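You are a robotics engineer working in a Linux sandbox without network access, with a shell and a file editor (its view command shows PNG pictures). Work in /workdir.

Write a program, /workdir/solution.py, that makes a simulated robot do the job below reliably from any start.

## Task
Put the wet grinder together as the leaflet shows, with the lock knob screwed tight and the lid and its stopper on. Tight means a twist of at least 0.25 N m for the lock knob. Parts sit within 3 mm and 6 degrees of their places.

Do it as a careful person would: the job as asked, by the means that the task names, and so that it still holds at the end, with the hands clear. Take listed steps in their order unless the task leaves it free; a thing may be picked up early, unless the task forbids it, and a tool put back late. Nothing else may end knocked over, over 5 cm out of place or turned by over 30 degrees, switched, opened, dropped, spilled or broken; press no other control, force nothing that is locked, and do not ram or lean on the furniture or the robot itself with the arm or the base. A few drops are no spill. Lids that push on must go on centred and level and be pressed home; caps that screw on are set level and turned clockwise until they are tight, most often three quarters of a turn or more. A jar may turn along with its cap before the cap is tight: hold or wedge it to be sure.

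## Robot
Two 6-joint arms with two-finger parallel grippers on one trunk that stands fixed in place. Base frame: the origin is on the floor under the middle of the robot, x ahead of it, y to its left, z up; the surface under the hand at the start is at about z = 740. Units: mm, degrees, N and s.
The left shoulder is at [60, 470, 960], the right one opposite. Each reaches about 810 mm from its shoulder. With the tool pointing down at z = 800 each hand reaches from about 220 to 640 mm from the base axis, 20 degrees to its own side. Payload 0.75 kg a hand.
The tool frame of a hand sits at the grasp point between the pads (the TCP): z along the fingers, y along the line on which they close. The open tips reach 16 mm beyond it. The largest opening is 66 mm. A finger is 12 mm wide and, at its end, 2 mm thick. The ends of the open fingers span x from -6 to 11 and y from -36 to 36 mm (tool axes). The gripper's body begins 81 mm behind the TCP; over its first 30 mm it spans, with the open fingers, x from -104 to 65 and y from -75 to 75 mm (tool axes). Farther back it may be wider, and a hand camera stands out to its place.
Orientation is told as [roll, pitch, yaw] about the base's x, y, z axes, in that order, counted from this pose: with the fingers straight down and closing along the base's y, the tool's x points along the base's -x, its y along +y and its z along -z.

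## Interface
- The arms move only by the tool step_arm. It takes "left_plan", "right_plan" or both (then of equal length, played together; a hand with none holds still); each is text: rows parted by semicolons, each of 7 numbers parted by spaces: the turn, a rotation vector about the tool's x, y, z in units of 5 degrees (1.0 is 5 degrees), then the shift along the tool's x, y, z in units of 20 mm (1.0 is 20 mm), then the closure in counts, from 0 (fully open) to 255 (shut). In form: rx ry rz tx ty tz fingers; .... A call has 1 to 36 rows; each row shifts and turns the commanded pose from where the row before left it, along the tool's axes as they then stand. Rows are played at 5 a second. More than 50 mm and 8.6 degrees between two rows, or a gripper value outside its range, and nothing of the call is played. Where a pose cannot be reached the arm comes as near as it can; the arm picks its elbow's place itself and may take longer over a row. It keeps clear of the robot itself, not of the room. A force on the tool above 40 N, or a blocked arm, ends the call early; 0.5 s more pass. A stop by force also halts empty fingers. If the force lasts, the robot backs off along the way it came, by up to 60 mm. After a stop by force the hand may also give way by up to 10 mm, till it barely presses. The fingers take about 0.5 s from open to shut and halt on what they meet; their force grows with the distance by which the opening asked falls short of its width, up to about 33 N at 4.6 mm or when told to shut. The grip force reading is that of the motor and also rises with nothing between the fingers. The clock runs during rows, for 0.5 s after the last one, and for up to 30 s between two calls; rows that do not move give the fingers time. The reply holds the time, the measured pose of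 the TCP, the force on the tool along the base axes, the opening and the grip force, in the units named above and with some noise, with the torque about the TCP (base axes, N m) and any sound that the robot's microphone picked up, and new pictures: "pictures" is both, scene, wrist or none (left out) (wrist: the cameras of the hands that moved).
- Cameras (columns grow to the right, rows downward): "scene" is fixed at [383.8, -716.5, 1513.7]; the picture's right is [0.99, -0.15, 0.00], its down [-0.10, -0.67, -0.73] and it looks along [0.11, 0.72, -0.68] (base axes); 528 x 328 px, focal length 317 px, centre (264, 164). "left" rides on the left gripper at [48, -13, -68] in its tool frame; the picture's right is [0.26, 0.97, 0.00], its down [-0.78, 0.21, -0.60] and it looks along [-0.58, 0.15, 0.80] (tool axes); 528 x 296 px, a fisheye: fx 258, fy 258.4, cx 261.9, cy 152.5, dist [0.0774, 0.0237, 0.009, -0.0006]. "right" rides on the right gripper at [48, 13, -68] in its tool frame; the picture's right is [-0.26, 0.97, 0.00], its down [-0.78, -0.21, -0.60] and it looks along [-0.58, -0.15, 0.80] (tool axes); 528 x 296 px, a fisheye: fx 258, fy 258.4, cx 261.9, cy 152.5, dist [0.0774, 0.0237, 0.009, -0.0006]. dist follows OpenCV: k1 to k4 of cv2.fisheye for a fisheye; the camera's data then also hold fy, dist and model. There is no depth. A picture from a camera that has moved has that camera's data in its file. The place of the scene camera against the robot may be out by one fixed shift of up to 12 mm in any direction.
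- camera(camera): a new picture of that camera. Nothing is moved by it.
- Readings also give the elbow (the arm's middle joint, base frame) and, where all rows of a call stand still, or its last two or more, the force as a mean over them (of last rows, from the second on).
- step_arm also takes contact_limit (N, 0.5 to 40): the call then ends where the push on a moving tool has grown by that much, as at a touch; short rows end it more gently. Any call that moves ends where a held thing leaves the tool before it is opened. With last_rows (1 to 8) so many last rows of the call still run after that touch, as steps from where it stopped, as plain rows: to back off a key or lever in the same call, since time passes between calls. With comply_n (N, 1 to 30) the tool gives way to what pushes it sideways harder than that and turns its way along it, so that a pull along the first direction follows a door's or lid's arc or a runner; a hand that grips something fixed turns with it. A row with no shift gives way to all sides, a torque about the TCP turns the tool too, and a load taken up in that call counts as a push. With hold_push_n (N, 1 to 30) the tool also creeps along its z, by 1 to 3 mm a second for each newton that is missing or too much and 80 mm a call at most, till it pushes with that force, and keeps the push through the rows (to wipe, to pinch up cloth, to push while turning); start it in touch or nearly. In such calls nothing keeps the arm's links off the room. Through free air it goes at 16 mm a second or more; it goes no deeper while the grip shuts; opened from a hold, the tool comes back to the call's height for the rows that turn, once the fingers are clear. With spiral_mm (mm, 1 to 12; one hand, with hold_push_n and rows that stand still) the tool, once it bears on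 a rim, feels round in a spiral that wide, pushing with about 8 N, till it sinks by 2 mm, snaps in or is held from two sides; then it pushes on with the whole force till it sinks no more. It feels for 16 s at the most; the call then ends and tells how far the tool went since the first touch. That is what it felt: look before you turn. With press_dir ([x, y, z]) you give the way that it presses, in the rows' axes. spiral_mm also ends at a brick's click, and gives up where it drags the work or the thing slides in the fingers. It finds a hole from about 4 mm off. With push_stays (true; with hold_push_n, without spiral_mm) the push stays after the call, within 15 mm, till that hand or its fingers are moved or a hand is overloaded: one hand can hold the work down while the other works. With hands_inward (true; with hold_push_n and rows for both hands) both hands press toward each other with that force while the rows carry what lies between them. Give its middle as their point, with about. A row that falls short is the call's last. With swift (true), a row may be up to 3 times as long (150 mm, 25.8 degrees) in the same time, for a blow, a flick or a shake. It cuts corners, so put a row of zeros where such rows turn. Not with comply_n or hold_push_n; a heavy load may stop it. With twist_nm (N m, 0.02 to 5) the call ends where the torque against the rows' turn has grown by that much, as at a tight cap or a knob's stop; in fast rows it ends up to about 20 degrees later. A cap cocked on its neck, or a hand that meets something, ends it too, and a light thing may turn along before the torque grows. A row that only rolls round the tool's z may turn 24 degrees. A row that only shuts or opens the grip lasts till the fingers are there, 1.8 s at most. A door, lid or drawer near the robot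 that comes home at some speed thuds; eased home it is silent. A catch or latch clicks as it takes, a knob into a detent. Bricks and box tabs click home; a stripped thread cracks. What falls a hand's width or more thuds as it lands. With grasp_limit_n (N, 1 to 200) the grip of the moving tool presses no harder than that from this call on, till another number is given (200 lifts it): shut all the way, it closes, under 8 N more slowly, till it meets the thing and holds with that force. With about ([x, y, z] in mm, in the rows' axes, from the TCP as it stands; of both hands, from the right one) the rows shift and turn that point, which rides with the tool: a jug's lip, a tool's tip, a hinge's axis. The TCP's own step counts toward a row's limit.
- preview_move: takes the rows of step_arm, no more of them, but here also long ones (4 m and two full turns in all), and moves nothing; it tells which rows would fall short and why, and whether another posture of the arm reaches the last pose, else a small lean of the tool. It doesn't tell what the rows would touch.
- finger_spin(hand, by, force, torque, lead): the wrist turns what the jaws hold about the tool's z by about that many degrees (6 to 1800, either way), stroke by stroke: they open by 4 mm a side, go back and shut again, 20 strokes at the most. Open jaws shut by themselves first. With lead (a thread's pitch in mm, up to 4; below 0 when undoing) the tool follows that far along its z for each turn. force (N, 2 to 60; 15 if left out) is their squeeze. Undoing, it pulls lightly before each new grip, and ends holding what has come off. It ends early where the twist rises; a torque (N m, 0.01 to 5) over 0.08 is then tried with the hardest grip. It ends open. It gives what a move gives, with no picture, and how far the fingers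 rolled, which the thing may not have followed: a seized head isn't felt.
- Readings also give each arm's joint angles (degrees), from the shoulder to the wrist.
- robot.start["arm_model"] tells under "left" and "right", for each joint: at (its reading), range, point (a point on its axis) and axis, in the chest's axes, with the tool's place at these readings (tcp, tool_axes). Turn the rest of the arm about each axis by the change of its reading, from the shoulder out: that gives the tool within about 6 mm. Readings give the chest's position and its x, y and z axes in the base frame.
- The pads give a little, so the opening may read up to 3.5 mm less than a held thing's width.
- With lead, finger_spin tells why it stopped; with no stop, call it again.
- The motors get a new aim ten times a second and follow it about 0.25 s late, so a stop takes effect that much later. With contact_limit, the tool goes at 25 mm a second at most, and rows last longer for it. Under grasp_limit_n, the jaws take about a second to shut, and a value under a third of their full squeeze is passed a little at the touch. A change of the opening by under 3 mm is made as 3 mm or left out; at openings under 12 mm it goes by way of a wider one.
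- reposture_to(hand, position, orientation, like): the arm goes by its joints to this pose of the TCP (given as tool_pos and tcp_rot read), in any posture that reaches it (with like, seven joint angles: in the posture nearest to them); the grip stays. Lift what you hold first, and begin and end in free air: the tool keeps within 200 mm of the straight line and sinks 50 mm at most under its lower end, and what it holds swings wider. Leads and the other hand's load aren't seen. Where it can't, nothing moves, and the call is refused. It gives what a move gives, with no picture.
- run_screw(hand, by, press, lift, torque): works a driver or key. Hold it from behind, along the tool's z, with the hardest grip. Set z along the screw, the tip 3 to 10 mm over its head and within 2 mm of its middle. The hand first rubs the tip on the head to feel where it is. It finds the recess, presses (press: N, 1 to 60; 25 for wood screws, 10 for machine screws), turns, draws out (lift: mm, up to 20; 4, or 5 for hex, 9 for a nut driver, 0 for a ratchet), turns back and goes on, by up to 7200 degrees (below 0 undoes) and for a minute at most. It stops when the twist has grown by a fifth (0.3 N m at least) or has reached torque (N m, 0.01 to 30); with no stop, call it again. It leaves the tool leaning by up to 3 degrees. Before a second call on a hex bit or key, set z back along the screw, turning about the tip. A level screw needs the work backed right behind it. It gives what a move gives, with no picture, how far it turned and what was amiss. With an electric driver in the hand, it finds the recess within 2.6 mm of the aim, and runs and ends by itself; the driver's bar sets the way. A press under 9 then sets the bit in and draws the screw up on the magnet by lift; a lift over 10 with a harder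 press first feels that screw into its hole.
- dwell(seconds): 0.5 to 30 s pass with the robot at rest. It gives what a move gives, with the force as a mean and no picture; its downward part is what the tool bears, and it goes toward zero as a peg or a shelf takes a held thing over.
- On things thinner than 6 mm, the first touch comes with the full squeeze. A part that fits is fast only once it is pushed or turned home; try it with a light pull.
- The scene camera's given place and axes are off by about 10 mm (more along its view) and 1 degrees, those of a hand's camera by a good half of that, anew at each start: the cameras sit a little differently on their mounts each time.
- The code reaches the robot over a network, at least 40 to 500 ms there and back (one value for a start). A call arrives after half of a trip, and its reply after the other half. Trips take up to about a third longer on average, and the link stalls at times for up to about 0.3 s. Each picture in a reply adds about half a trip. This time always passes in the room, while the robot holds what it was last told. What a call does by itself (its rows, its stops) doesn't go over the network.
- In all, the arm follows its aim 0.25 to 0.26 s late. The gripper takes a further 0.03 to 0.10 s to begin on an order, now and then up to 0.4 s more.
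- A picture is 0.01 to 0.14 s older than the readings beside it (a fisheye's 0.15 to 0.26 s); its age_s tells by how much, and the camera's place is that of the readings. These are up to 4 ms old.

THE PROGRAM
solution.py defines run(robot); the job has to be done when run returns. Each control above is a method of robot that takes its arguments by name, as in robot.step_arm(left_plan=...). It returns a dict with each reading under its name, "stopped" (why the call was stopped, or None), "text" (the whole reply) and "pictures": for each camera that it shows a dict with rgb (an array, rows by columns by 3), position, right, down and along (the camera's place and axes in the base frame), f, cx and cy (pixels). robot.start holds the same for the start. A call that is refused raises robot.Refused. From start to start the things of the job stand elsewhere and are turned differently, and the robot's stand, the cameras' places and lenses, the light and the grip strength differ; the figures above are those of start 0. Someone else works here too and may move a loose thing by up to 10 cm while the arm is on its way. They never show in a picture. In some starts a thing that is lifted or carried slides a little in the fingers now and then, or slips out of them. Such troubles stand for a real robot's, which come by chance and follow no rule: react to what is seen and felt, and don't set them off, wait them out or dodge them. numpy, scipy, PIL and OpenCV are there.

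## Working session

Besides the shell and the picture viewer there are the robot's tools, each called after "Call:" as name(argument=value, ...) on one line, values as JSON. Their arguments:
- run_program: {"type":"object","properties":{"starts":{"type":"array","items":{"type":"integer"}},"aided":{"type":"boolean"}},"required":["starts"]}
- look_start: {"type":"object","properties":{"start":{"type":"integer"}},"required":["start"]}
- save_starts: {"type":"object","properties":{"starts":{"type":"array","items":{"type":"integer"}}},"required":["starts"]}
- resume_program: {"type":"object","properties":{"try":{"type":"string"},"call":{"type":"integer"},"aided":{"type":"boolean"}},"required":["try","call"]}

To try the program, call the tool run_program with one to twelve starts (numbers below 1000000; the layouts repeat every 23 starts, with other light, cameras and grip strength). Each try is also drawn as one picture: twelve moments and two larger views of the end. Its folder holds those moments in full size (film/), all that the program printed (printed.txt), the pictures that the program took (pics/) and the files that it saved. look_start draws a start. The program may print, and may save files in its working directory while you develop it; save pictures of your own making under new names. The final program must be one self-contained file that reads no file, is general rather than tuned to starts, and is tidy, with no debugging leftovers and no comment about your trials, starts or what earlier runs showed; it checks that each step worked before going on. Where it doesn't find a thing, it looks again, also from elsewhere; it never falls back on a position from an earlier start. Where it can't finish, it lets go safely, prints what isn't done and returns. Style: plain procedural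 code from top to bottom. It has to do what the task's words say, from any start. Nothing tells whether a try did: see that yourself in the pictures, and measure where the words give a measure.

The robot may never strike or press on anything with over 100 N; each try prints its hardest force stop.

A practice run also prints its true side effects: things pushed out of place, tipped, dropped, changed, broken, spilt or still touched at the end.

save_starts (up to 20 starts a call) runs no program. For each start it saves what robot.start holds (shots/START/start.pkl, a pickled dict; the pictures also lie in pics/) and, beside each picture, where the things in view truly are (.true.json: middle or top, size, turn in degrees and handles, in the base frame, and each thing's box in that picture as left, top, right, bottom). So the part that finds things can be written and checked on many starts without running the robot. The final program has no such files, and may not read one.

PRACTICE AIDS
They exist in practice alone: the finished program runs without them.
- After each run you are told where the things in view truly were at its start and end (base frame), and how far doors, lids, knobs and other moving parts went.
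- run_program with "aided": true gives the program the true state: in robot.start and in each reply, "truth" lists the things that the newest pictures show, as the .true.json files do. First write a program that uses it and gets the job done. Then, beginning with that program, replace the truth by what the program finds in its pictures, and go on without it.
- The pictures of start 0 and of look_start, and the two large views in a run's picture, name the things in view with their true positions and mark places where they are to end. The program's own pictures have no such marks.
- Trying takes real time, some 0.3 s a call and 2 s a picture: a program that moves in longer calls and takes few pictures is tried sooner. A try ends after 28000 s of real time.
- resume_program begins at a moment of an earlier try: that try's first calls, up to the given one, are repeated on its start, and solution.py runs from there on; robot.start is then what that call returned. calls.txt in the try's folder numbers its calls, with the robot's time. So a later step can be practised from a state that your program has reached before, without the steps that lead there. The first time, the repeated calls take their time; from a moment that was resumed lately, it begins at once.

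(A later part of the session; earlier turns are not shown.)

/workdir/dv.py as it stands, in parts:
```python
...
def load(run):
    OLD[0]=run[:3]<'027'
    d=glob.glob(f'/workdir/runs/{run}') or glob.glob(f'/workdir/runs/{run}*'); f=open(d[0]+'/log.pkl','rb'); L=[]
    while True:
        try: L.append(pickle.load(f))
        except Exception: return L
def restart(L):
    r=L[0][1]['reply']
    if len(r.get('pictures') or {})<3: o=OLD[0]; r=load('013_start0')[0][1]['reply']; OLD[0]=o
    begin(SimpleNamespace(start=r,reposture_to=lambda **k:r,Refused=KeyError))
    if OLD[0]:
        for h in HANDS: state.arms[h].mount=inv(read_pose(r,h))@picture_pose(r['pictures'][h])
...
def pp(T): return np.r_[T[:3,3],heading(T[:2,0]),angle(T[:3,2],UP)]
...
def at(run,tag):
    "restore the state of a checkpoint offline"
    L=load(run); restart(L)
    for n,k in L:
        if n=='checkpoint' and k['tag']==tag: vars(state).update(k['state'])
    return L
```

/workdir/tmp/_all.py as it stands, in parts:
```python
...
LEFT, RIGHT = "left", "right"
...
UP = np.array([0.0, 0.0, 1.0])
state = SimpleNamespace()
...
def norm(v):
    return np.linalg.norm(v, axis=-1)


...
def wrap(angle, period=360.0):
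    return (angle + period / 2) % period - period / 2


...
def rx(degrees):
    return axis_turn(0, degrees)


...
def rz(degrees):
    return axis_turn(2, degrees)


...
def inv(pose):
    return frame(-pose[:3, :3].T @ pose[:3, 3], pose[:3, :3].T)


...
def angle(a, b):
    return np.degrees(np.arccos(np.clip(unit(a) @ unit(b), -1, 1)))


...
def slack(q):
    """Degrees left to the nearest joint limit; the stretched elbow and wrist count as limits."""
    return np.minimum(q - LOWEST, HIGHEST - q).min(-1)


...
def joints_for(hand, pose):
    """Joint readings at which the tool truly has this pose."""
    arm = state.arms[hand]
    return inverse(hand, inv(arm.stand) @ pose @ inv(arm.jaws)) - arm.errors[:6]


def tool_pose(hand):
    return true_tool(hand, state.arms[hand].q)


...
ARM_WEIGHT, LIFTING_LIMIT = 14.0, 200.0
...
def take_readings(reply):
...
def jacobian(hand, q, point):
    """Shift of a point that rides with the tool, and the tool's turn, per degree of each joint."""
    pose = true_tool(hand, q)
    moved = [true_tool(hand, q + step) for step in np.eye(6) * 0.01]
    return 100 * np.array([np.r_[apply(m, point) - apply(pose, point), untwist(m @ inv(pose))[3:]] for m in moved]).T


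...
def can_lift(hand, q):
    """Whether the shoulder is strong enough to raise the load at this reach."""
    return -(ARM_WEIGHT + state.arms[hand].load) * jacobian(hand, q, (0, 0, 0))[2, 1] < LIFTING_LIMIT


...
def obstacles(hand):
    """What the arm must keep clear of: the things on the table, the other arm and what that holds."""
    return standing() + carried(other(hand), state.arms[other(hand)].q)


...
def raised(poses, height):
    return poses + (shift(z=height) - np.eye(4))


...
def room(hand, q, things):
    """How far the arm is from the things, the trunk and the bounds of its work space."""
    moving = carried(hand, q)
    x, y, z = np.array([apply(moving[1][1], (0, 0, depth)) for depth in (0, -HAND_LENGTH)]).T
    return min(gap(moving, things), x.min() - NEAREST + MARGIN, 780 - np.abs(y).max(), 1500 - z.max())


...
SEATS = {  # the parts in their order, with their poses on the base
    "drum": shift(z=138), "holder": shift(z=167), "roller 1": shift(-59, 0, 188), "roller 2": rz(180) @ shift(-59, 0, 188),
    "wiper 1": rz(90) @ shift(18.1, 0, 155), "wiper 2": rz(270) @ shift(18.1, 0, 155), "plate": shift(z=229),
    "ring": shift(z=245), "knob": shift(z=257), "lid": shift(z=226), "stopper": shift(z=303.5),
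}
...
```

View /workdir/runs/039_start105/film.png

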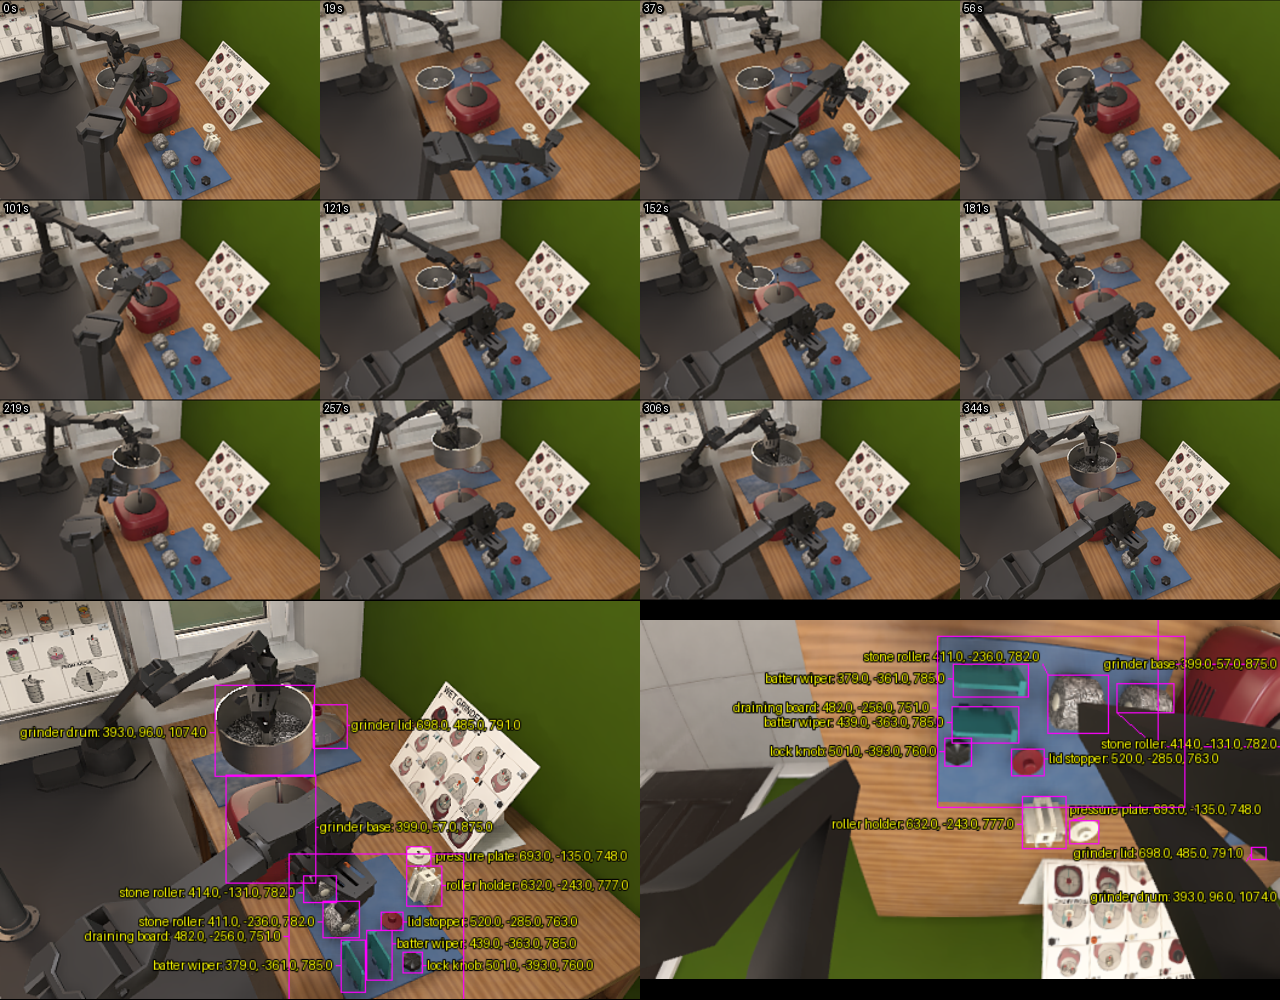

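```bash
cd /workdir && export OMP_NUM_THREADS=1 && cat > /tmp/a.py <<'EOF'
exec(open('/workdir/dv.py').read())
L=at('039_start105','trouble 116')
g=state.held[LEFT][1]
for n,k in L:
    if 'n' in k and n!='checkpoint' and 92<=k['n']<=150 and 'left_tool_pos' in k['reply']:
        r=k['reply']; take_readings(r); a=state.arms[LEFT]; T=tool_pose(LEFT)@g
        arg=k['args']; who='L' if 'left_plan' in arg or arg.get('hand')=='left' else 'R'
        if who=='L': print(k['n'],n[:4],'drum',pp(T).round(0),'q',a.q.round(0),'lead',(k['aims']['left']-a.q).round(1),'F',a.force,'lift %.0f'%(-(ARM_WEIGHT+14)*jacobian(LEFT,a.q,(0,0,0))[2,1]),r['stopped'] and 'STOP')
L=at('039_start105','trouble 116')
print(pp(state.poses['base']))
goal=state.poses['base']@state.seat
for h in (156,141,131,60,0):
    q=joints_for(LEFT,raised(goal,h)@inv(g)); print(h,q,slack(q),room(LEFT,q,obstacles(LEFT)),can_lift(LEFT,q),-(ARM_WEIGHT+14)*jacobian(LEFT,q,(0,0,0))[2,1])
print(state.arms[LEFT].q, room(LEFT,state.arms[LEFT].q,obstacles(LEFT)))
EOF
python3 /tmp/a.py
```

```text
92 step drum [370. 357. 796.   0.   0.] q [ 24.  -0. 136. -17.  27.  41.] lead [-0.1 -2.7 -1.9 -0.  -0.4 -0.5] F [  1.3  -1.2 -23.2] lift 161 None
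93 step drum [371. 356. 797.   0.   0.] q [ 24.  -0. 135. -17.  28.  41.] lead [-0.  -2.7 -1.7 -0.3 -0.5 -0.3] F [  1.4  -1.  -21.8] lift 161 None
94 step drum [ 417.  110. 1035.  -33.    1.] q [46. 17. 62. -3. 81. 14.] lead [ 0.1 -1.6 -2.9 -0.1 -0.7 -0.4] F [ -8.    8.9 -19.6] lift 247 None
95 step drum [ 418.  112. 1031.  -33.    0.] q [46. 17. 62. -4. 80. 14.] lead [ 0.  -2.8 -1.4 -0.2 -0.4  0.4] F [ 4.9 -7.  -9.2] lift 247 None
96 step drum [ 417.  113. 1025.  -32.    1.] q [46. 18. 63. -4. 81. 15.] lead [-0.  -1.9 -1.2 -0.  -0.7  0.3] F [ -1.5   0.9 -12.2] lift 247 None
97 step drum [ 417.  113. 1024.  -32.    1.] q [46. 18. 63. -4. 81. 15.] lead [-0.  -2.9 -0.8 -0.1 -1.3  0.3] F [  1.6  -0.6 -13.2] lift 247 None
98 step drum [ 418.  112. 1022.  -32.    1.] q [46. 18. 63. -4. 80. 15.] lead [ 0.  -2.8 -0.8 -0.  -1.   0.2] F [ 4.2 -5.5 -9.1] lift 248 None
99 step drum [ 417.  113. 1017.  -32.    2.] q [46. 18. 64. -4. 80. 15.] lead [-0.  -2.9 -1.3 -0.1 -0.7  0.2] F [ 6.7 -7.5 -8.9] lift 247 None
106 step drum [ 416.  113. 1016.  -32.    2.] q [46. 18. 64. -4. 79. 15.] lead [-0.  -2.7 -1.7 -0.  -0.5  0. ] F [  3.5  -3.2 -12.3] lift 247 None
109 step drum [ 416.  113. 1016.  -32.    2.] q [46. 18. 64. -4. 79. 15.] lead [-0.  -2.7 -1.8 -0.  -0.5  0. ] F [  3.   -2.8 -12.8] lift 247 None
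110 step drum [ 417.  112. 1036.  -32.    1.] q [46. 18. 60. -4. 83. 15.] lead [-0.1 -1.5 -2.9 -0.  -0.  -0.7] F [-10.5  11.  -21. ] lift 247 None
119 step drum [ 418.  111. 1036.  -32.    1.] q [46. 19. 59. -4. 83. 15.] lead [-0.1 -1.8 -2.4 -0.  -0.1 -0.6] F [ -5.8   6.8 -17.5] lift 248 None
120 step drum [ 420.  109. 1070.  -32.    1.] q [46. 21. 48. -4. 91. 14.] lead [-0.1 -2.2 -1.4 -0.1 -1.  -0.4] F [-13.   12.1 -24.4] lift 249 None
127 step drum [ 420.  109. 1070.  -32.    1.] q [46. 21. 48. -4. 91. 14.] lead [-0.1 -2.4 -1.2 -0.1 -1.  -0.4] F [ -8.1   8.3 -19.9] lift 249 None
128 step drum [ 421.  108. 1101.  -32.    0.] q [ 46.  26.  34.  -4. 100.  13.] lead [-0.1 -1.7 -2.6 -0.4 -0.1 -0.2] F [-13.   12.8 -25.2] lift 250 None
133 step drum [ 422.  107. 1101.  -32.    0.] q [ 46.  26.  33.  -4. 100.  13.] lead [-0.1 -2.  -2.  -0.4 -0.3 -0.2] F [ -7.    7.  -19.8] lift 250 None
134 step drum [ 404.   76. 1016.  -24.    5.] q [51. 28. 48. -7. 91. 26.] lead [ 2.1 -7.7  2.2  0.2 -6.6 -4.7] F [ -8.1  10.3 -18.7] lift 258 STOP
135 step drum [ 408.   73. 1015.  -25.    4.] q [51. 28. 48. -7. 89. 26.] lead [ 0.  -2.9 -2.5 -0.2  1.1 -0. ] F [ 16.5 -19.1 -14.2] lift 260 None
138 repo drum [ 408.   73. 1017.  -24.    4.] q [51. 28. 48. -7. 89. 26.] lead [-0.  -2.9 -2.1 -0.3 -0.5 -0.1] F [ -5.    6.1 -21.2] lift 260 None
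139 step drum [ 408.   72. 1017.  -24.    4.] q [51. 28. 48. -7. 89. 26.] lead [-0.1 -3.  -1.9 -0.3 -0.6 -0.1] F [ -2.1   2.1 -15.2] lift 260 None
140 step drum [ 408.   71. 1050.  -24.    3.] q [51. 31. 36. -7. 98. 25.] lead [-0.  -1.8 -2.2 -0.8 -0.4 -0.5] F [-13.6  14.4 -24.2] lift 260 None
143 step drum [ 409.   71. 1049.  -24.    3.] q [51. 31. 36. -7. 98. 25.] lead [-0.  -2.  -2.1 -0.6 -0.4 -0.4] F [ -8.9  10.7 -20.4] lift 260 None
144 step drum [ 408.   73. 1074.  -24.    3.] q [ 51.  39.  16.  -7. 110.  23.] lead [-0.   0.4 -7.4 -0.6  2.3 -1.1] F [ -1.7   1.5 -14.7] lift 259 None
147 step drum [ 408.   73. 1074.  -24.    3.] q [ 51.  39.  16.  -8. 109.  23.] lead [-0.1  0.7 -7.9 -0.5  2.7 -1.1] F [ -0.5   0.3 -13.6] lift 259 None
148 step drum [ 407.   75. 1036.  -24.    9.] q [ 51.  41.  20.  -7. 109.  23.] lead [ -0.   -6.  -11.   -0.9   4.4  -0.7] F [ -3.4   4.4 -13.6] lift 261 STOP
149 repo drum [ 405.   76. 1045.  -24.    8.] q [ 51.  41.  18.  -7. 111.  23.] lead [ 0.  -3.2  0.3 -0.5 -1.5  0. ] F [ -5.5   5.9 -15.4] lift 260 None
[397.83  57.74 738.62  88.69   0.12]
156 [52.99 24.27 51.38 -6.25 84.88 21.56] 32.3836462077487 -7.994001258790172 False 259.8606235610532
141 [52.99 23.37 55.76 -6.31 81.44 22.06] 36.75684886321358 -14.586342111077442 False 259.85961448177477
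131 [52.99 22.93 58.39 -6.36 79.27 22.38] 39.3864097922203 -18.791177445169865 False 259.85894167333754
60 [53.   22.46 72.72 -7.02 65.56 24.56] 47.040683361857056 1.0 False 259.8541626640781
0 [53.   24.7  80.83 -7.98 55.36 26.51] 44.80281595148711 0.0 False 259.8501212401061
[46.43 18.44 59.53 -3.61 82.91 14.92] 23.074737104638775
```

```bash
cd /workdir && cat src/10_kinematics.py | sed -n 1,183p
```

```text
"""Assembles the wet grinder with both arms. Units are mm, degrees and N; poses are 4 x 4 matrices."""
from itertools import product
from types import SimpleNamespace

import cv2
import numpy as np
from scipy.sparse.csgraph import dijkstra
from scipy.spatial import ConvexHull
from scipy.spatial.transform import Rotation

cv2.setNumThreads(1)

LEFT, RIGHT = "left", "right"
HANDS = (LEFT, RIGHT)
TABLE = 740.0
MAT = 748.0
UP = np.array([0.0, 0.0, 1.0])

state = SimpleNamespace()


class Trouble(Exception):
    """A step did not work out."""


# ---------------------------------------------------------------- geometry

def norm(v):
    return np.linalg.norm(v, axis=-1)


def unit(v):
    v = np.asarray(v, float)
    return v / (norm(v)[..., None] + 1e-12)


def wrap(angle, period=360.0):
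    return (angle + period / 2) % period - period / 2


def frame(position=(0, 0, 0), rotation=np.eye(3)):
    pose = np.eye(4)
    pose[:3, :3], pose[:3, 3] = rotation, position
    return pose


def shift(x=0.0, y=0.0, z=0.0):
    return frame((x, y, z))


def axis_turn(axis, degrees):
    c, s = np.cos(np.radians(degrees)), np.sin(np.radians(degrees))
    i, j = (axis + 1) % 3, (axis + 2) % 3
    pose = np.eye(4)
    pose[i, i], pose[i, j], pose[j, i], pose[j, j] = c, -s, s, c
    return pose


def rx(degrees):
    return axis_turn(0, degrees)


def ry(degrees):
    return axis_turn(1, degrees)


def rz(degrees):
    return axis_turn(2, degrees)


def twist(v):
    """Pose from a shift (mm) and a rotation vector (degrees)."""
    return frame(v[:3], cv2.Rodrigues(np.radians(np.asarray(v[3:6], float)))[0])


def untwist(pose):
    return np.r_[pose[:3, 3], np.degrees(Rotation.from_matrix(pose[:3, :3]).as_rotvec())]


def inv(pose):
    return frame(-pose[:3, :3].T @ pose[:3, 3], pose[:3, :3].T)


def apply(pose, points):
    return np.asarray(points, float) @ pose[:3, :3].T + pose[:3, 3]


def blend(a, b, share):
    return a @ twist(untwist(inv(a) @ b) * share)


def heading(v):
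    return np.degrees(np.arctan2(v[1], v[0]))


def angle(a, b):
    return np.degrees(np.arccos(np.clip(unit(a) @ unit(b), -1, 1)))


def pointing(position, azimuth, lean, spin=0.0):
    """Tool pose that leans from straight down toward an azimuth; spin 0 has the camera underneath."""
    return frame(position) @ rz(azimuth) @ ry(180 - lean) @ rz(spin)


# ---------------------------------------------------------------- arm model

SHOULDER = {LEFT: np.array([60.0, 470.0, 960.0]), RIGHT: np.array([60.0, -470.0, 960.0])}
SENSE = {LEFT: -1.0, RIGHT: 1.0}
UPPER_ARM, FOREARM, HAND_LENGTH = (59.5, 0.0, 300.0), 300.0, 199.7
LOWEST = np.array([-170.0, -95.0, 19.0, -170.0, 10.0, -171.0])
HIGHEST = np.array([170.0, 69.5, 160.0, 170.0, 123.0, 171.0])


def links(hand, q):
    """Frames of the upper arm, the forearm and the tool at the joint angles q."""
    s = SENSE[hand]
    upper = frame(SHOULDER[hand]) @ rz(s * q[0]) @ ry(q[1])
    fore = upper @ frame(UPPER_ARM) @ ry(q[2]) @ rz(s * q[3])
    tool = fore @ shift(z=FOREARM) @ ry(q[4]) @ rz(s * q[5]) @ shift(z=HAND_LENGTH)
    return upper, fore, tool


def forward(hand, q):
    return links(hand, q)[2]


def inverse(hand, pose, flip=False):
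    """Elbow-up joint angles for a tool pose or an array of them; out of reach the arm is stretched toward it."""
    s = SENSE[hand]
    x, y, z = np.moveaxis(pose[..., :3, 3] - pose[..., :3, 2] * HAND_LENGTH - SHOULDER[hand], -1, 0)
    upper, crank = np.hypot(UPPER_ARM[0], UPPER_ARM[2]), np.arctan2(UPPER_ARM[0], UPPER_ARM[2])
    bend = np.arccos(np.clip((x * x + y * y + z * z - upper ** 2 - FOREARM ** 2) / (2 * upper * FOREARM), -1, 1))
    pitch = np.arctan2(np.hypot(x, y), z) - np.arctan2(FOREARM * np.sin(bend), upper + FOREARM * np.cos(bend))
    waist = np.arctan2(y, x)
    cos_w, sin_w, cos_p, sin_p = (f(a)[..., None] for a in (waist, pitch + bend) for f in (np.cos, np.sin))
    ahead = cos_w * pose[..., 0, :3] + sin_w * pose[..., 1, :3]
    mx, my = cos_p * ahead - sin_p * pose[..., 2, :3], cos_w * pose[..., 1, :3] - sin_w * pose[..., 0, :3]
    mz = sin_p * ahead + cos_p * pose[..., 2, :3]
    side = -1 if flip else 1
    roll, spin = np.arctan2(side * my[..., 2], side * mx[..., 2]), np.arctan2(side * mz[..., 1], -side * mz[..., 0])
    return np.degrees(np.stack([s * waist, pitch - crank, bend + crank, s * roll, side * np.arccos(mz[..., 2].clip(-1, 1)), s * spin], -1))


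def slack(q):
    """Degrees left to the nearest joint limit; the stretched elbow and wrist count as limits."""
    return np.minimum(q - LOWEST, HIGHEST - q).min(-1)


def mounting(hand, errors):
    """Where the arm truly stands. errors: six joint offsets, the camera's and the stand's twist."""
    return frame(SHOULDER[hand]) @ twist(errors[12:18]) @ frame(-SHOULDER[hand])


def true_tool(hand, q):
    arm = state.arms[hand]
    return arm.stand @ forward(hand, q + arm.errors[:6]) @ arm.jaws


def true_camera(hand, q, errors=None):
    errors, given = state.arms[hand].errors if errors is None else errors, state.arms[hand].mount
    seat = frame(given[:3, 3] + errors[6:9], twist(errors[6:12])[:3, :3] @ given[:3, :3])
    return mounting(hand, errors) @ forward(hand, q + errors[:6]) @ seat


def lens(hand):
    """The hand camera's pose in the tool frame."""
    return inv(true_tool(hand, LOWEST)) @ true_camera(hand, LOWEST)


def joints_for(hand, pose):
    """Joint readings at which the tool truly has this pose."""
    arm = state.arms[hand]
    return inverse(hand, inv(arm.stand) @ pose @ inv(arm.jaws)) - arm.errors[:6]


def tool_pose(hand):
    return true_tool(hand, state.arms[hand].q)


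def bearing(hand, position):
    return heading(np.asarray(position)[:2] - SHOULDER[hand][:2])
```

```bash
cd /workdir && export OMP_NUM_THREADS=1 && grep -c Trouble runs/039_*/printed.txt; grep -H -B2 -A3 Trouble runs/039_start{99,101,102,103,107,119,121}/printed.txt | cut -c10-170 | head -40; cat > /tmp/b.py <<'EOF'
exec(open('/workdir/dv.py').read())
def things(r):
    T=r.get('truth') or []
    return T
for s in (99,101,102,103,107,119,121):
    L=load('039_start%d'%s); restart(L)
    rest=[t['tilt'] for t in L[0][1]['reply']['truth'] if t['name']=='stone roller']
    for name in('roller 1','roller 2'):
        tw=[k['state']['transfer'].twin for n,k in L if n=='checkpoint' and k['tag']==name+' held'][-1]; tw=np.degrees(np.arctan2(tw[2,1],tw[2,2]))
        out=''; 
        for n,k in L:
            st=k.get('state')
            if not st or n=='checkpoint': continue
            T=k['truth'] if n=='peek' else k['reply'].get('truth')
            hs=[h for h in st['held'] if st['held'][h][0]==name]
            if n=='peek' and not k['tag'].startswith(name): continue
            if not hs and n!='peek': continue
            state.arms=st['arms']
            if hs:
                P=tool_pose(hs[-1])@st['held'][hs[-1]][1]
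                if hs[-1]==LEFT: P=P@rx(-tw)
            else: P=st['poses']['base']@SEATS[name]
            c=[t for t in T if t['name']=='stone roller' and norm(t['centre']-P[:3,3])<25]
            if c and (n=='peek' or hs[-1]==LEFT or not out): 
                out+=' %s%.0f/%.0f'%(hs[-1][0] if hs else 'x',angle(P[:3,2],UP),c[0]['tilt'])
                if n=='peek':
                    H=[t for t in T if t['name']=='roller holder'][0]; d=rz(-H['yaw'])[:3,:3]@(np.array(c[0]['centre'])-H['centre']); d*=np.sign(d[0])
                    out+='(r%.0f s%+.1f y%+.0f z%.0f)'%(d[0],d[1],wrap(c[0]['yaw']-H['yaw'],180),c[0]['centre'][2])
        print(s,name[-1],rest,'tw %.1f'%tw,out)
EOF
python3 /tmp/b.py
```

```text
runs/039_start101/printed.txt:0
runs/039_start102/printed.txt:0
runs/039_start103/printed.txt:0
runs/039_start105/printed.txt:12
runs/039_start107/printed.txt:0
runs/039_start119/printed.txt:0
runs/039_start121/printed.txt:0
runs/039_start99/printed.txt:0
99 1 [6, 6] tw 84.8  r0/6 l31/27 l84/79 l84/79 l84/79 l84/79 l84/79(r50 s-1.4 y-1 z949) x0/79(r52 s+0.5 y+2 z927)
99 2 [6, 6] tw 84.8  r0/6 l60/54 l85/79 l85/79 l85/79 l86/80 l86/80(r52 s+1.6 y+1 z950) x0/79(r52 s+0.7 y-1 z927)
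101 1 [6, 6] tw 84.8  r0/6 l30/27 l84/79 l84/79 l84/79 l84/80 l84/80(r51 s+0.0 y+0 z948) x0/79(r50 s+1.0 y+1 z927)
101 2 [6, 6] tw -95.2  r0/6 l30/36 l94/102 l94/102 l94/102 l95/103 l95/103(r51 s+0.0 y+0 z951) x0/101(r52 s-2.0 y-3 z927)
102 1 [6, 6] tw 84.8  r0/6 l30/28 l84/80 l84/80 l84/80 l84/80 l84/80(r51 s+0.1 y+1 z951) x0/79(r51 s+0.0 y+2 z927)
102 2 [6, 6] tw -95.2  r1/6 l31/35 l94/99 l94/99 l94/99 l95/99 l95/99(r51 s+0.1 y+0 z949) x0/101(r51 s+0.1 y+0 z927)
103 1 [6, 6] tw 84.8  r0/6 l31/25 l84/75 l84/75 l84/75 l84/75 l84/75(r52 s-0.1 y+0 z948) x0/79(r53 s-1.2 y-2 z927)
103 2 [6, 6] tw 84.8  r1/6 l28/21 l86/77 l86/77 l86/77 l85/77 l85/77(r52 s+1.7 y+2 z949) x0/77(r52 s+1.8 y+1 z928)
107 1 [6, 6] tw 107.3  r0/6 l30/25 l107/103 l107/103 l107/103 l107/104 l107/104(r51 s+0.1 y+0 z948) x0/101(r53 s+2.3 y+5 z927)
107 2 [6, 6] tw 107.3  r1/6 l30/24 l108/101 l108/102 l108/102 l107/101 l107/101(r51 s+0.1 y+1 z946) x0/101(r52 s+2.3 y+3 z927)
119 1 [6, 6] tw 84.8  r1/6 l31/28 l84/80 l84/79 l84/79 l85/80 l85/80(r50 s-0.1 y+0 z948) x0/79(r51 s+2.4 y+7 z927)
119 2 [6, 6] tw -95.2  r0/6 l30/36 l94/101 l94/101 l94/101 l95/102 l95/102(r52 s-0.5 y+1 z949) x0/101(r52 s+1.4 y+2 z927)
121 1 [0, 6] tw 84.8  r1/6 l30/26 l83/78 l83/77 l83/77 l85/78 l85/78(r51 s+0.7 y+1 z946) x0/82(r52 s-0.5 y+1 z928)
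121 2 [0, 6] tw -90.0  r2/0 l32/33 l89/90 l88/90 l88/90 l89/91 l89/91(r52 s-0.0 y-1 z949) x0/89(r51 s-0.3 y+0 z928)
```

```bash
cd /workdir && for f in runs/0[12]*/printed.txt runs/03*/printed.txt; do t=$(grep -h -i "slipped\|not where it was" $f | cut -c1-60 | sed 's/Trouble: the //' | sort | uniq -c | tr -s ' ' | tr '\n' ';'); [ -n "$t" ] && echo "$(dirname $f | cut -c6-) $t $(grep -h -c DONE $f)"; done; cat src/45_finding.py
```

```text
017_start0  1 raise Trouble("the %s is not where it was" % name); 1 <run_path>.roller 1 is not where it was; 0
019_start0  1 raise Trouble("the %s is not where it was" % name); 1 <run_path>.plate is not where it was; 0
020_start0  1 TROUBLE the plate is not where it was; 0
026_start3  1 holder slipped out of the left hand.; 1
026_start4  1 holder is not where it was.; 8 knob is not where it was.; 0
027_start28  1 roller 2 slipped out of the right hand.; 4 wiper 1 is not where it was.; 1
027_start31  1 knob is not where it was.; 1 plate is not where it was.; 1
027_start32  4 holder is not where it was.; 0
030_start22  1 stopper is not where it was.; 1
030_start36  2 roller 1 slipped out of the right hand.; 0
030_start38  1 drum slipped out of the left hand.; 1
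030_start44  5 knob is not where it was.; 0
031_start35  1 ring is not where it was.; 1
031_start37  1 drum slipped out of the left hand.; 1
031_start40  1 knob slipped out of the right hand.; 1 roller 2 slipped out of the right hand.; 1
031_start41  1 ring is not where it was.; 1
031_start42  1 drum slipped out of the left hand.; 1 knob is not where it was.; 1
033_start35  1 ring is not where it was.; 0
034_start48  1 roller 1 is not where it was.; 1 roller 2 is not where it was.; 1
034_start52  1 roller 1 is not where it was.; 0
034_start54  1 plate is not where it was.; 1 roller 1 is not where it was.; 1 roller 2 is not where it was.; 1
034_start62  1 roller 1 is not where it was.; 5 roller 2 is not where it was.; 0
034_start64  1 knob is not where it was.; 1 roller 1 is not where it was.; 1 roller 2 is not where it was.; 1
035_start95  1 ring is not where it was.; 0
035_start96  2 holder is not where it was.; 1 holder slipped out of the right hand.; 0
035_start97  1 holder slipped out of the right hand.; 1
039_start105  1 post is not where it was.; 0
# ---------------------------------------------------------------- finding things

STEP = 4.0
GRID = np.stack(np.meshgrid(np.arange(120, 900, STEP), np.arange(-620, 760, STEP), indexing="ij"), -1)
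SIGNS = {  # colour, height at which it is sought, turns to try, how far off a guess may be, share of a clear find
    "board": ("mat", 6, range(-30, 31, 5), 6, 0.1), "mat": ("mat", 6, range(-15, 16, 3), 8, 0.1),
    "leaflet": ("cream", 12, range(-20, 21, 4), 12, 0.35), "base": ("red", 126, range(0, 90, 15), 10, 0.37),
    "drum": ("stone", 23, [0], 10, 0.45), "lid": ("red", 87, [0], 5, 0.33),
    "roller": ("stone", 40, range(0, 360, 30), 6, 0.37), "wiper": ("teal", 55, range(0, 360, 10), 6, 0.42),
    "holder": ("cream", 45, range(0, 90, 22), 6, 0.42), "plate": ("cream", 10, [0], 4, 0.48),
    "stopper": ("red", 19, [0], 4, 0.45), "knob": ("black", 19, range(0, 60, 20), 4, 0.45),
    "ring": ("orange", 11, [0], 4, 0.45),
}
LYING = {  # how parts may lie that have fallen over
    "roller": [ry(-90), ry(54)], "holder": [ry(90), ry(90) @ rz(45)], "ring": [ry(90)], "stopper": [ry(134)],
    "knob": [ry(44) @ rz(30), rx(180)], "plate": [rx(180)],
    "wiper": [rx(side * tilt) for tilt in (88, 65, 42) for side in (1, -1)],
}
LOOK_ALIKE = {  # turns that hardly change a part's looks
    "roller": [rz(180)], "wiper": [shift(78) @ rz(180)], "holder": [rz(90), shift(z=62) @ rx(180), shift(z=62) @ rx(180) @ rz(90)],
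    "knob": [shift(z=24) @ rx(180)], "plate": [shift(z=16) @ rx(180)],
}


def toppled(pose):
    return angle(pose[:3, 2], UP) > 25


def support(points):
    """Height of the table or of the mat under each point."""
    height = np.full(len(points), TABLE)
    for name in ("board", "mat"):
        if name in state.poses:
            local = apply(inv(state.poses[name]), points)[:, :2]
            height[(np.abs(local) < shape_of(name).points[:, :2].max(0)).all(1)] = MAT
    return height


def set_down(name, pose):
    """The pose shifted up or down till the part rests on the table or a mat."""
    skin = apply(pose, shape_of(name).skin)
    return shift(z=(support(skin) - skin[:, 2]).max()) @ pose


def votes(colour, height, views):
    """For each spot of the grid at this height: the share of the pictures that show the colour rather than the table."""
    points = np.dstack([GRID, np.full(GRID.shape[:2], TABLE + height)]).astype(np.float32)
    yes, seen = np.zeros(GRID.shape[:2], np.float32), np.zeros(GRID.shape[:2], np.float32)
    for view in views:
        smooth, pixels = cv2.GaussianBlur(view.rgb, (0, 0), 0.8), project(view, points)
        suits = likeness(colour, view.hand, smooth)
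        if colour == "stone":
            grain = np.abs(np.log((view.rgb[..., 1] + 20.0) / (cv2.GaussianBlur(view.rgb[..., 1], (0, 0), 2) + 20.0)))
            suits = suits * between(cv2.medianBlur(grain.astype(np.float32), 5), 0.035, 9, 0.03)
        against = sum(likeness(other, view.hand, smooth) for other in ("wood", "mat") if other != colour)
        weight = sample(view.clear, pixels) * np.minimum(1, 300 / norm(points - view.pose[:3, 3])) ** 2
        yes += weight * sample((suits - 0.5 * against).astype(np.float32), pixels)
        seen += weight
    return yes / (seen + 0.3)


def guesses(name, views, lying, count):
    """Likely poses: where the colour's votes match the part's cross-section."""
    colour, height, turns = SIGNS[kind_of(name)][:3]
    shape = shape_of(name)
    lying = shift(z=-apply(lying, shape.skin)[:, 2].min()) @ lying
    top = apply(lying, shape.skin)[:, 2].max()
    if toppled(lying):
        height, turns = 4 + top / 2, range(0, 360, 20)
    tally = votes(colour, height, views)
    others = standing((name, "board", "racks", "mat"))
    spots = np.c_[GRID.reshape(-1, 2), np.full(GRID.size // 2, TABLE + height)]
    tally[(distance(others, spots).reshape(tally.shape) < 2) & (tally > 0)] = 0
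    tally[GRID[..., 0] < state.table_edge] = -0.3
    if colour == "mat":
        tally[(GRID[..., 1] > 100) != (name == "mat")] = -0.3
    elif "leaflet" in state.poses:
        tally[apply(inv(state.poses["leaflet"]), spots)[:, 0].reshape(tally.shape) > -10] *= 0.3
    half = int((shape.radius + norm(shape.middle[:2]) + 20) / STEP)
    offsets = (np.stack(np.mgrid[-half:half + 1, -half:half + 1], -1) * STEP).reshape(-1, 2)
    scores = []
    for turn in turns:
        away = np.min([local_distance(shape, apply(inv(rz(turn) @ lying), np.c_[offsets, np.full(len(offsets), z)]))
                       for z in (height - 8, height - 4, height)], 0).reshape(2 * half + 1, -1)
        platter = (norm(offsets).reshape(away.shape) < 78) & (name == "base")
        inside, halo = (away < 2) & ~platter, (away > 8) & (away < 20) | platter
        scores.append(cv2.filter2D(tally, -1, inside / inside.sum() - 0.8 * halo / halo.sum(), borderType=cv2.BORDER_REPLICATE))
    scores, places = np.array(scores), []
    while len(places) < count and scores.max() > 0.08:
        gap = norm(GRID - GRID.reshape(-1, 2)[scores.max(0).argmax()])
        nearby = np.where(gap < 1.6 * norm(shape.middle[:2]) + 12, scores, -1)
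        places.append([])
        while len(places[-1]) < 4 and nearby.max() > 0.5 * scores.max():
            k, i, j = np.unravel_index(nearby.argmax(), nearby.shape)
            places[-1].append(shift(*GRID[i, j], TABLE) @ rz(turns[k]) @ lying)
            nearby[np.abs(wrap(np.array(turns) - turns[k])) < 18] = -1
        scores[:, gap < 0.8 * shape.radius] = 0
    return places


def best_views(name, pose, views, count):
    """The nearest pictures that show a good part of a thing."""
    points = apply(pose, shape_of(name).skin[::9])
    worth = [sample(view.clear, project(view, points)).mean() / (norm(points - view.pose[:3, 3]).mean() + 50) for view in views]
    return [views[k] for k in np.argsort(worth)[::-1][:count] if worth[k] > 0]


def restings(name, pose):
    """The ways a part may rest at a place: level, or leaning on a mat's edge."""
    if name in ("board", "mat", "leaflet", "base"):
        return [pose]
    skin = apply(pose, shape_of(name).skin)
    raised = support(skin) > TABLE
    if raised.all() or not raised.any() or kind_of(name) in ("drum", "lid", "wiper"):
        return [set_down(name, pose)]
    uphill = rz(heading(skin[raised].mean(0) - skin[~raised].mean(0)))
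    steepest = min(45, 1000 / shape_of(name).radius)
    return [set_down(name, nudge(pose, skin.mean(0), np.r_[0, 0, 0, -tilt * uphill[:3, 1]])) for tilt in np.linspace(0, steepest, 4)]


def looseness(name, pose, reach):
    """How far a fit may go from a guess at a resting part."""
    radius = shape_of(name).radius
    if toppled(pose):
        return (reach, reach, 0.7 * reach) + (min(2 * reach, 600 / radius),) * 3
    edge = np.ptp(support(apply(pose, shape_of(name).skin))) > 0 and name not in ("board", "mat", "base")
    edge = edge or angle(pose[:3, 2], UP) > 5
    tilt = min(1.5 * reach, 300 / radius) if edge else 0.4
    spin = 0 if len(SIGNS[kind_of(name)][2]) == 1 else min(2 * reach, 500 / radius)
    return reach, reach, 2 if edge else 0.7, tilt, tilt, spin


def search(name, views):
    """The pose of a thing on the table that suits the pictures best, with the share of its edges found."""
    reach, clear = SIGNS[kind_of(name)][3:]
    best = (np.eye(4), 0.0)
    for widening, lying in product((1, 2), [np.eye(4)] + LYING.get(kind_of(name), [])):
        for place in guesses(name, views, lying, 2 if toppled(lying) else 3) if best[1] < clear else []:
            if best[1] < clear:
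                near = best_views(name, place[0], views, 5)
                results = [fit(name, pose, near, looseness(name, pose, widening * reach), rounds=2)
                           for guess in place for pose in restings(name, guess)]
                pose, share = max(results, key=lambda result: result[1])
                if share > 0.6 * best[1]:
                    best = max(best, refine(name, pose, best_views(name, pose, views, 9), reach / 2), key=lambda result: result[1])
    return best


def refine(name, pose, views, reach):
    """Fits a resting part again, also turned in the ways that look nearly the same."""
    pose, share = fit(name, pose, views, looseness(name, pose, reach))
    if name == "holder" and share < SIGNS[name][4]:
        pose = max((fit(name, pose @ rz(turn), views[:5], looseness(name, pose, 5)) for turn in (0, 22, 45, 68)), key=lambda result: result[1])[0]
    if kind_of(name) not in LOOK_ALIKE:
        return pose, share
    twins = [pose] + [pose @ turn for turn in LOOK_ALIKE[kind_of(name)] if name in state.lost or not toppled(turn)]
    return max((fit(name, twin, views, looseness(name, pose, 1.5), rounds=2) for twin in twins), key=lambda result: result[1])


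def table_edge(views):
    """How far ahead the table begins: where the wood's share rises most."""
    wood = np.mean(votes("wood", 0, views)[:50] > 0.2, 1)
    return GRID[np.argmax(wood[4:] - wood[:-4]) + 2, 0, 0]
```

```bash
cd /workdir && export OMP_NUM_THREADS=1 && cat > /tmp/a.py <<'EOF'
exec(open('/workdir/dv.py').read())
L=load('039_start105'); restart(L)
for n,k in L:
    if 'n' in k and n!='checkpoint' and 'left_tool_pos' in k['reply']:
        r=k['reply']; take_readings(r); a=state.arms[LEFT]
        if 52<=k['n']<=62: print(k['n'],np.array(r['left_tool_pos']),a.force,a.torque)
        if 76<=k['n']<=106 and r.get('truth'): print(k['n'],[t['centre'] for t in r['truth'] if t['name']=='grinder base'])
EOF
python3 /tmp/a.py
```

```text
52 [474.5  80.5 904.3] [ 5.9 -6.3  0.5] [ 0.39 -0.01  0.13]
53 [471.8  82.3 904.4] [ 16.7 -15.2  -0.6] [ 0.03  0.05 -0.15]
54 [464.4  87.3 904.2] [ 17.7 -15.6  -1.4] [ 0.13 -0.08 -0.09]
55 [456.6  92.1 904.5] [ 16.9 -14.6  -2. ] [ 0.1  -0.21 -0.25]
56 [446.3  97.  904.2] [ 17.  -15.8  -1.9] [ 0.21 -0.13 -0.17]
57 [438.6 100.7 904.2] [ 15.8 -15.5  -0.7] [ 0.14 -0.07 -0.09]
58 [430.  105.8 904.4] [ 15.3 -15.8  -1.3] [ 0.2  -0.08 -0.07]
59 [420.7 112.2 904.3] [ 13.5 -15.3  -1.4] [ 0.12  0.02 -0.07]
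60 [414.3 118.  904.3] [ 12.6 -15.4  -0.6] [ 0.25 -0.04  0.17]
61 [414.3 117.9 904.2] [ 4.9 -4.5 -0.2] [0.15 0.17 0.06]
62 [414.7 118.2 904.3] [0.8 0.5 0.7] [ 0.1   0.07 -0.04]
76 [[399.0, 57.0, 875.0]]
77 [[399.0, 57.0, 875.0]]
78 [[399.0, 57.0, 875.0]]
79 [[399.0, 57.0, 875.0]]
80 [[399.0, 57.0, 875.0]]
81 [[399.0, 57.0, 875.0]]
82 [[399.0, 57.0, 875.0]]
83 [[399.0, 57.0, 875.0]]
84 [[399.0, 57.0, 875.0]]
85 [[399.0, 57.0, 875.0]]
86 [[399.0, 57.0, 875.0]]
87 [[399.0, 57.0, 875.0]]
88 [[399.0, 57.0, 875.0]]
89 [[399.0, 57.0, 875.0]]
90 [[399.0, 57.0, 875.0]]
91 [[399.0, 57.0, 875.0]]
92 [[399.0, 57.0, 875.0]]
93 [[399.0, 57.0, 875.0]]
94 [[399.0, 57.0, 875.0]]
95 [[399.0, 57.0, 875.0]]
96 [[399.0, 57.0, 875.0]]
97 [[399.0, 57.0, 875.0]]
98 [[399.0, 57.0, 875.0]]
99 [[399.0, 57.0, 875.0]]
100 [[399.0, 57.0, 875.0]]
101 [[399.0, 57.0, 875.0]]
102 [[399.0, 57.0, 875.0]]
103 [[399.0, 57.0, 875.0]]
104 [[399.0, 57.0, 875.0]]
105 [[399.0, 57.0, 875.0]]
106 [[399.0, 57.0, 875.0]]
```

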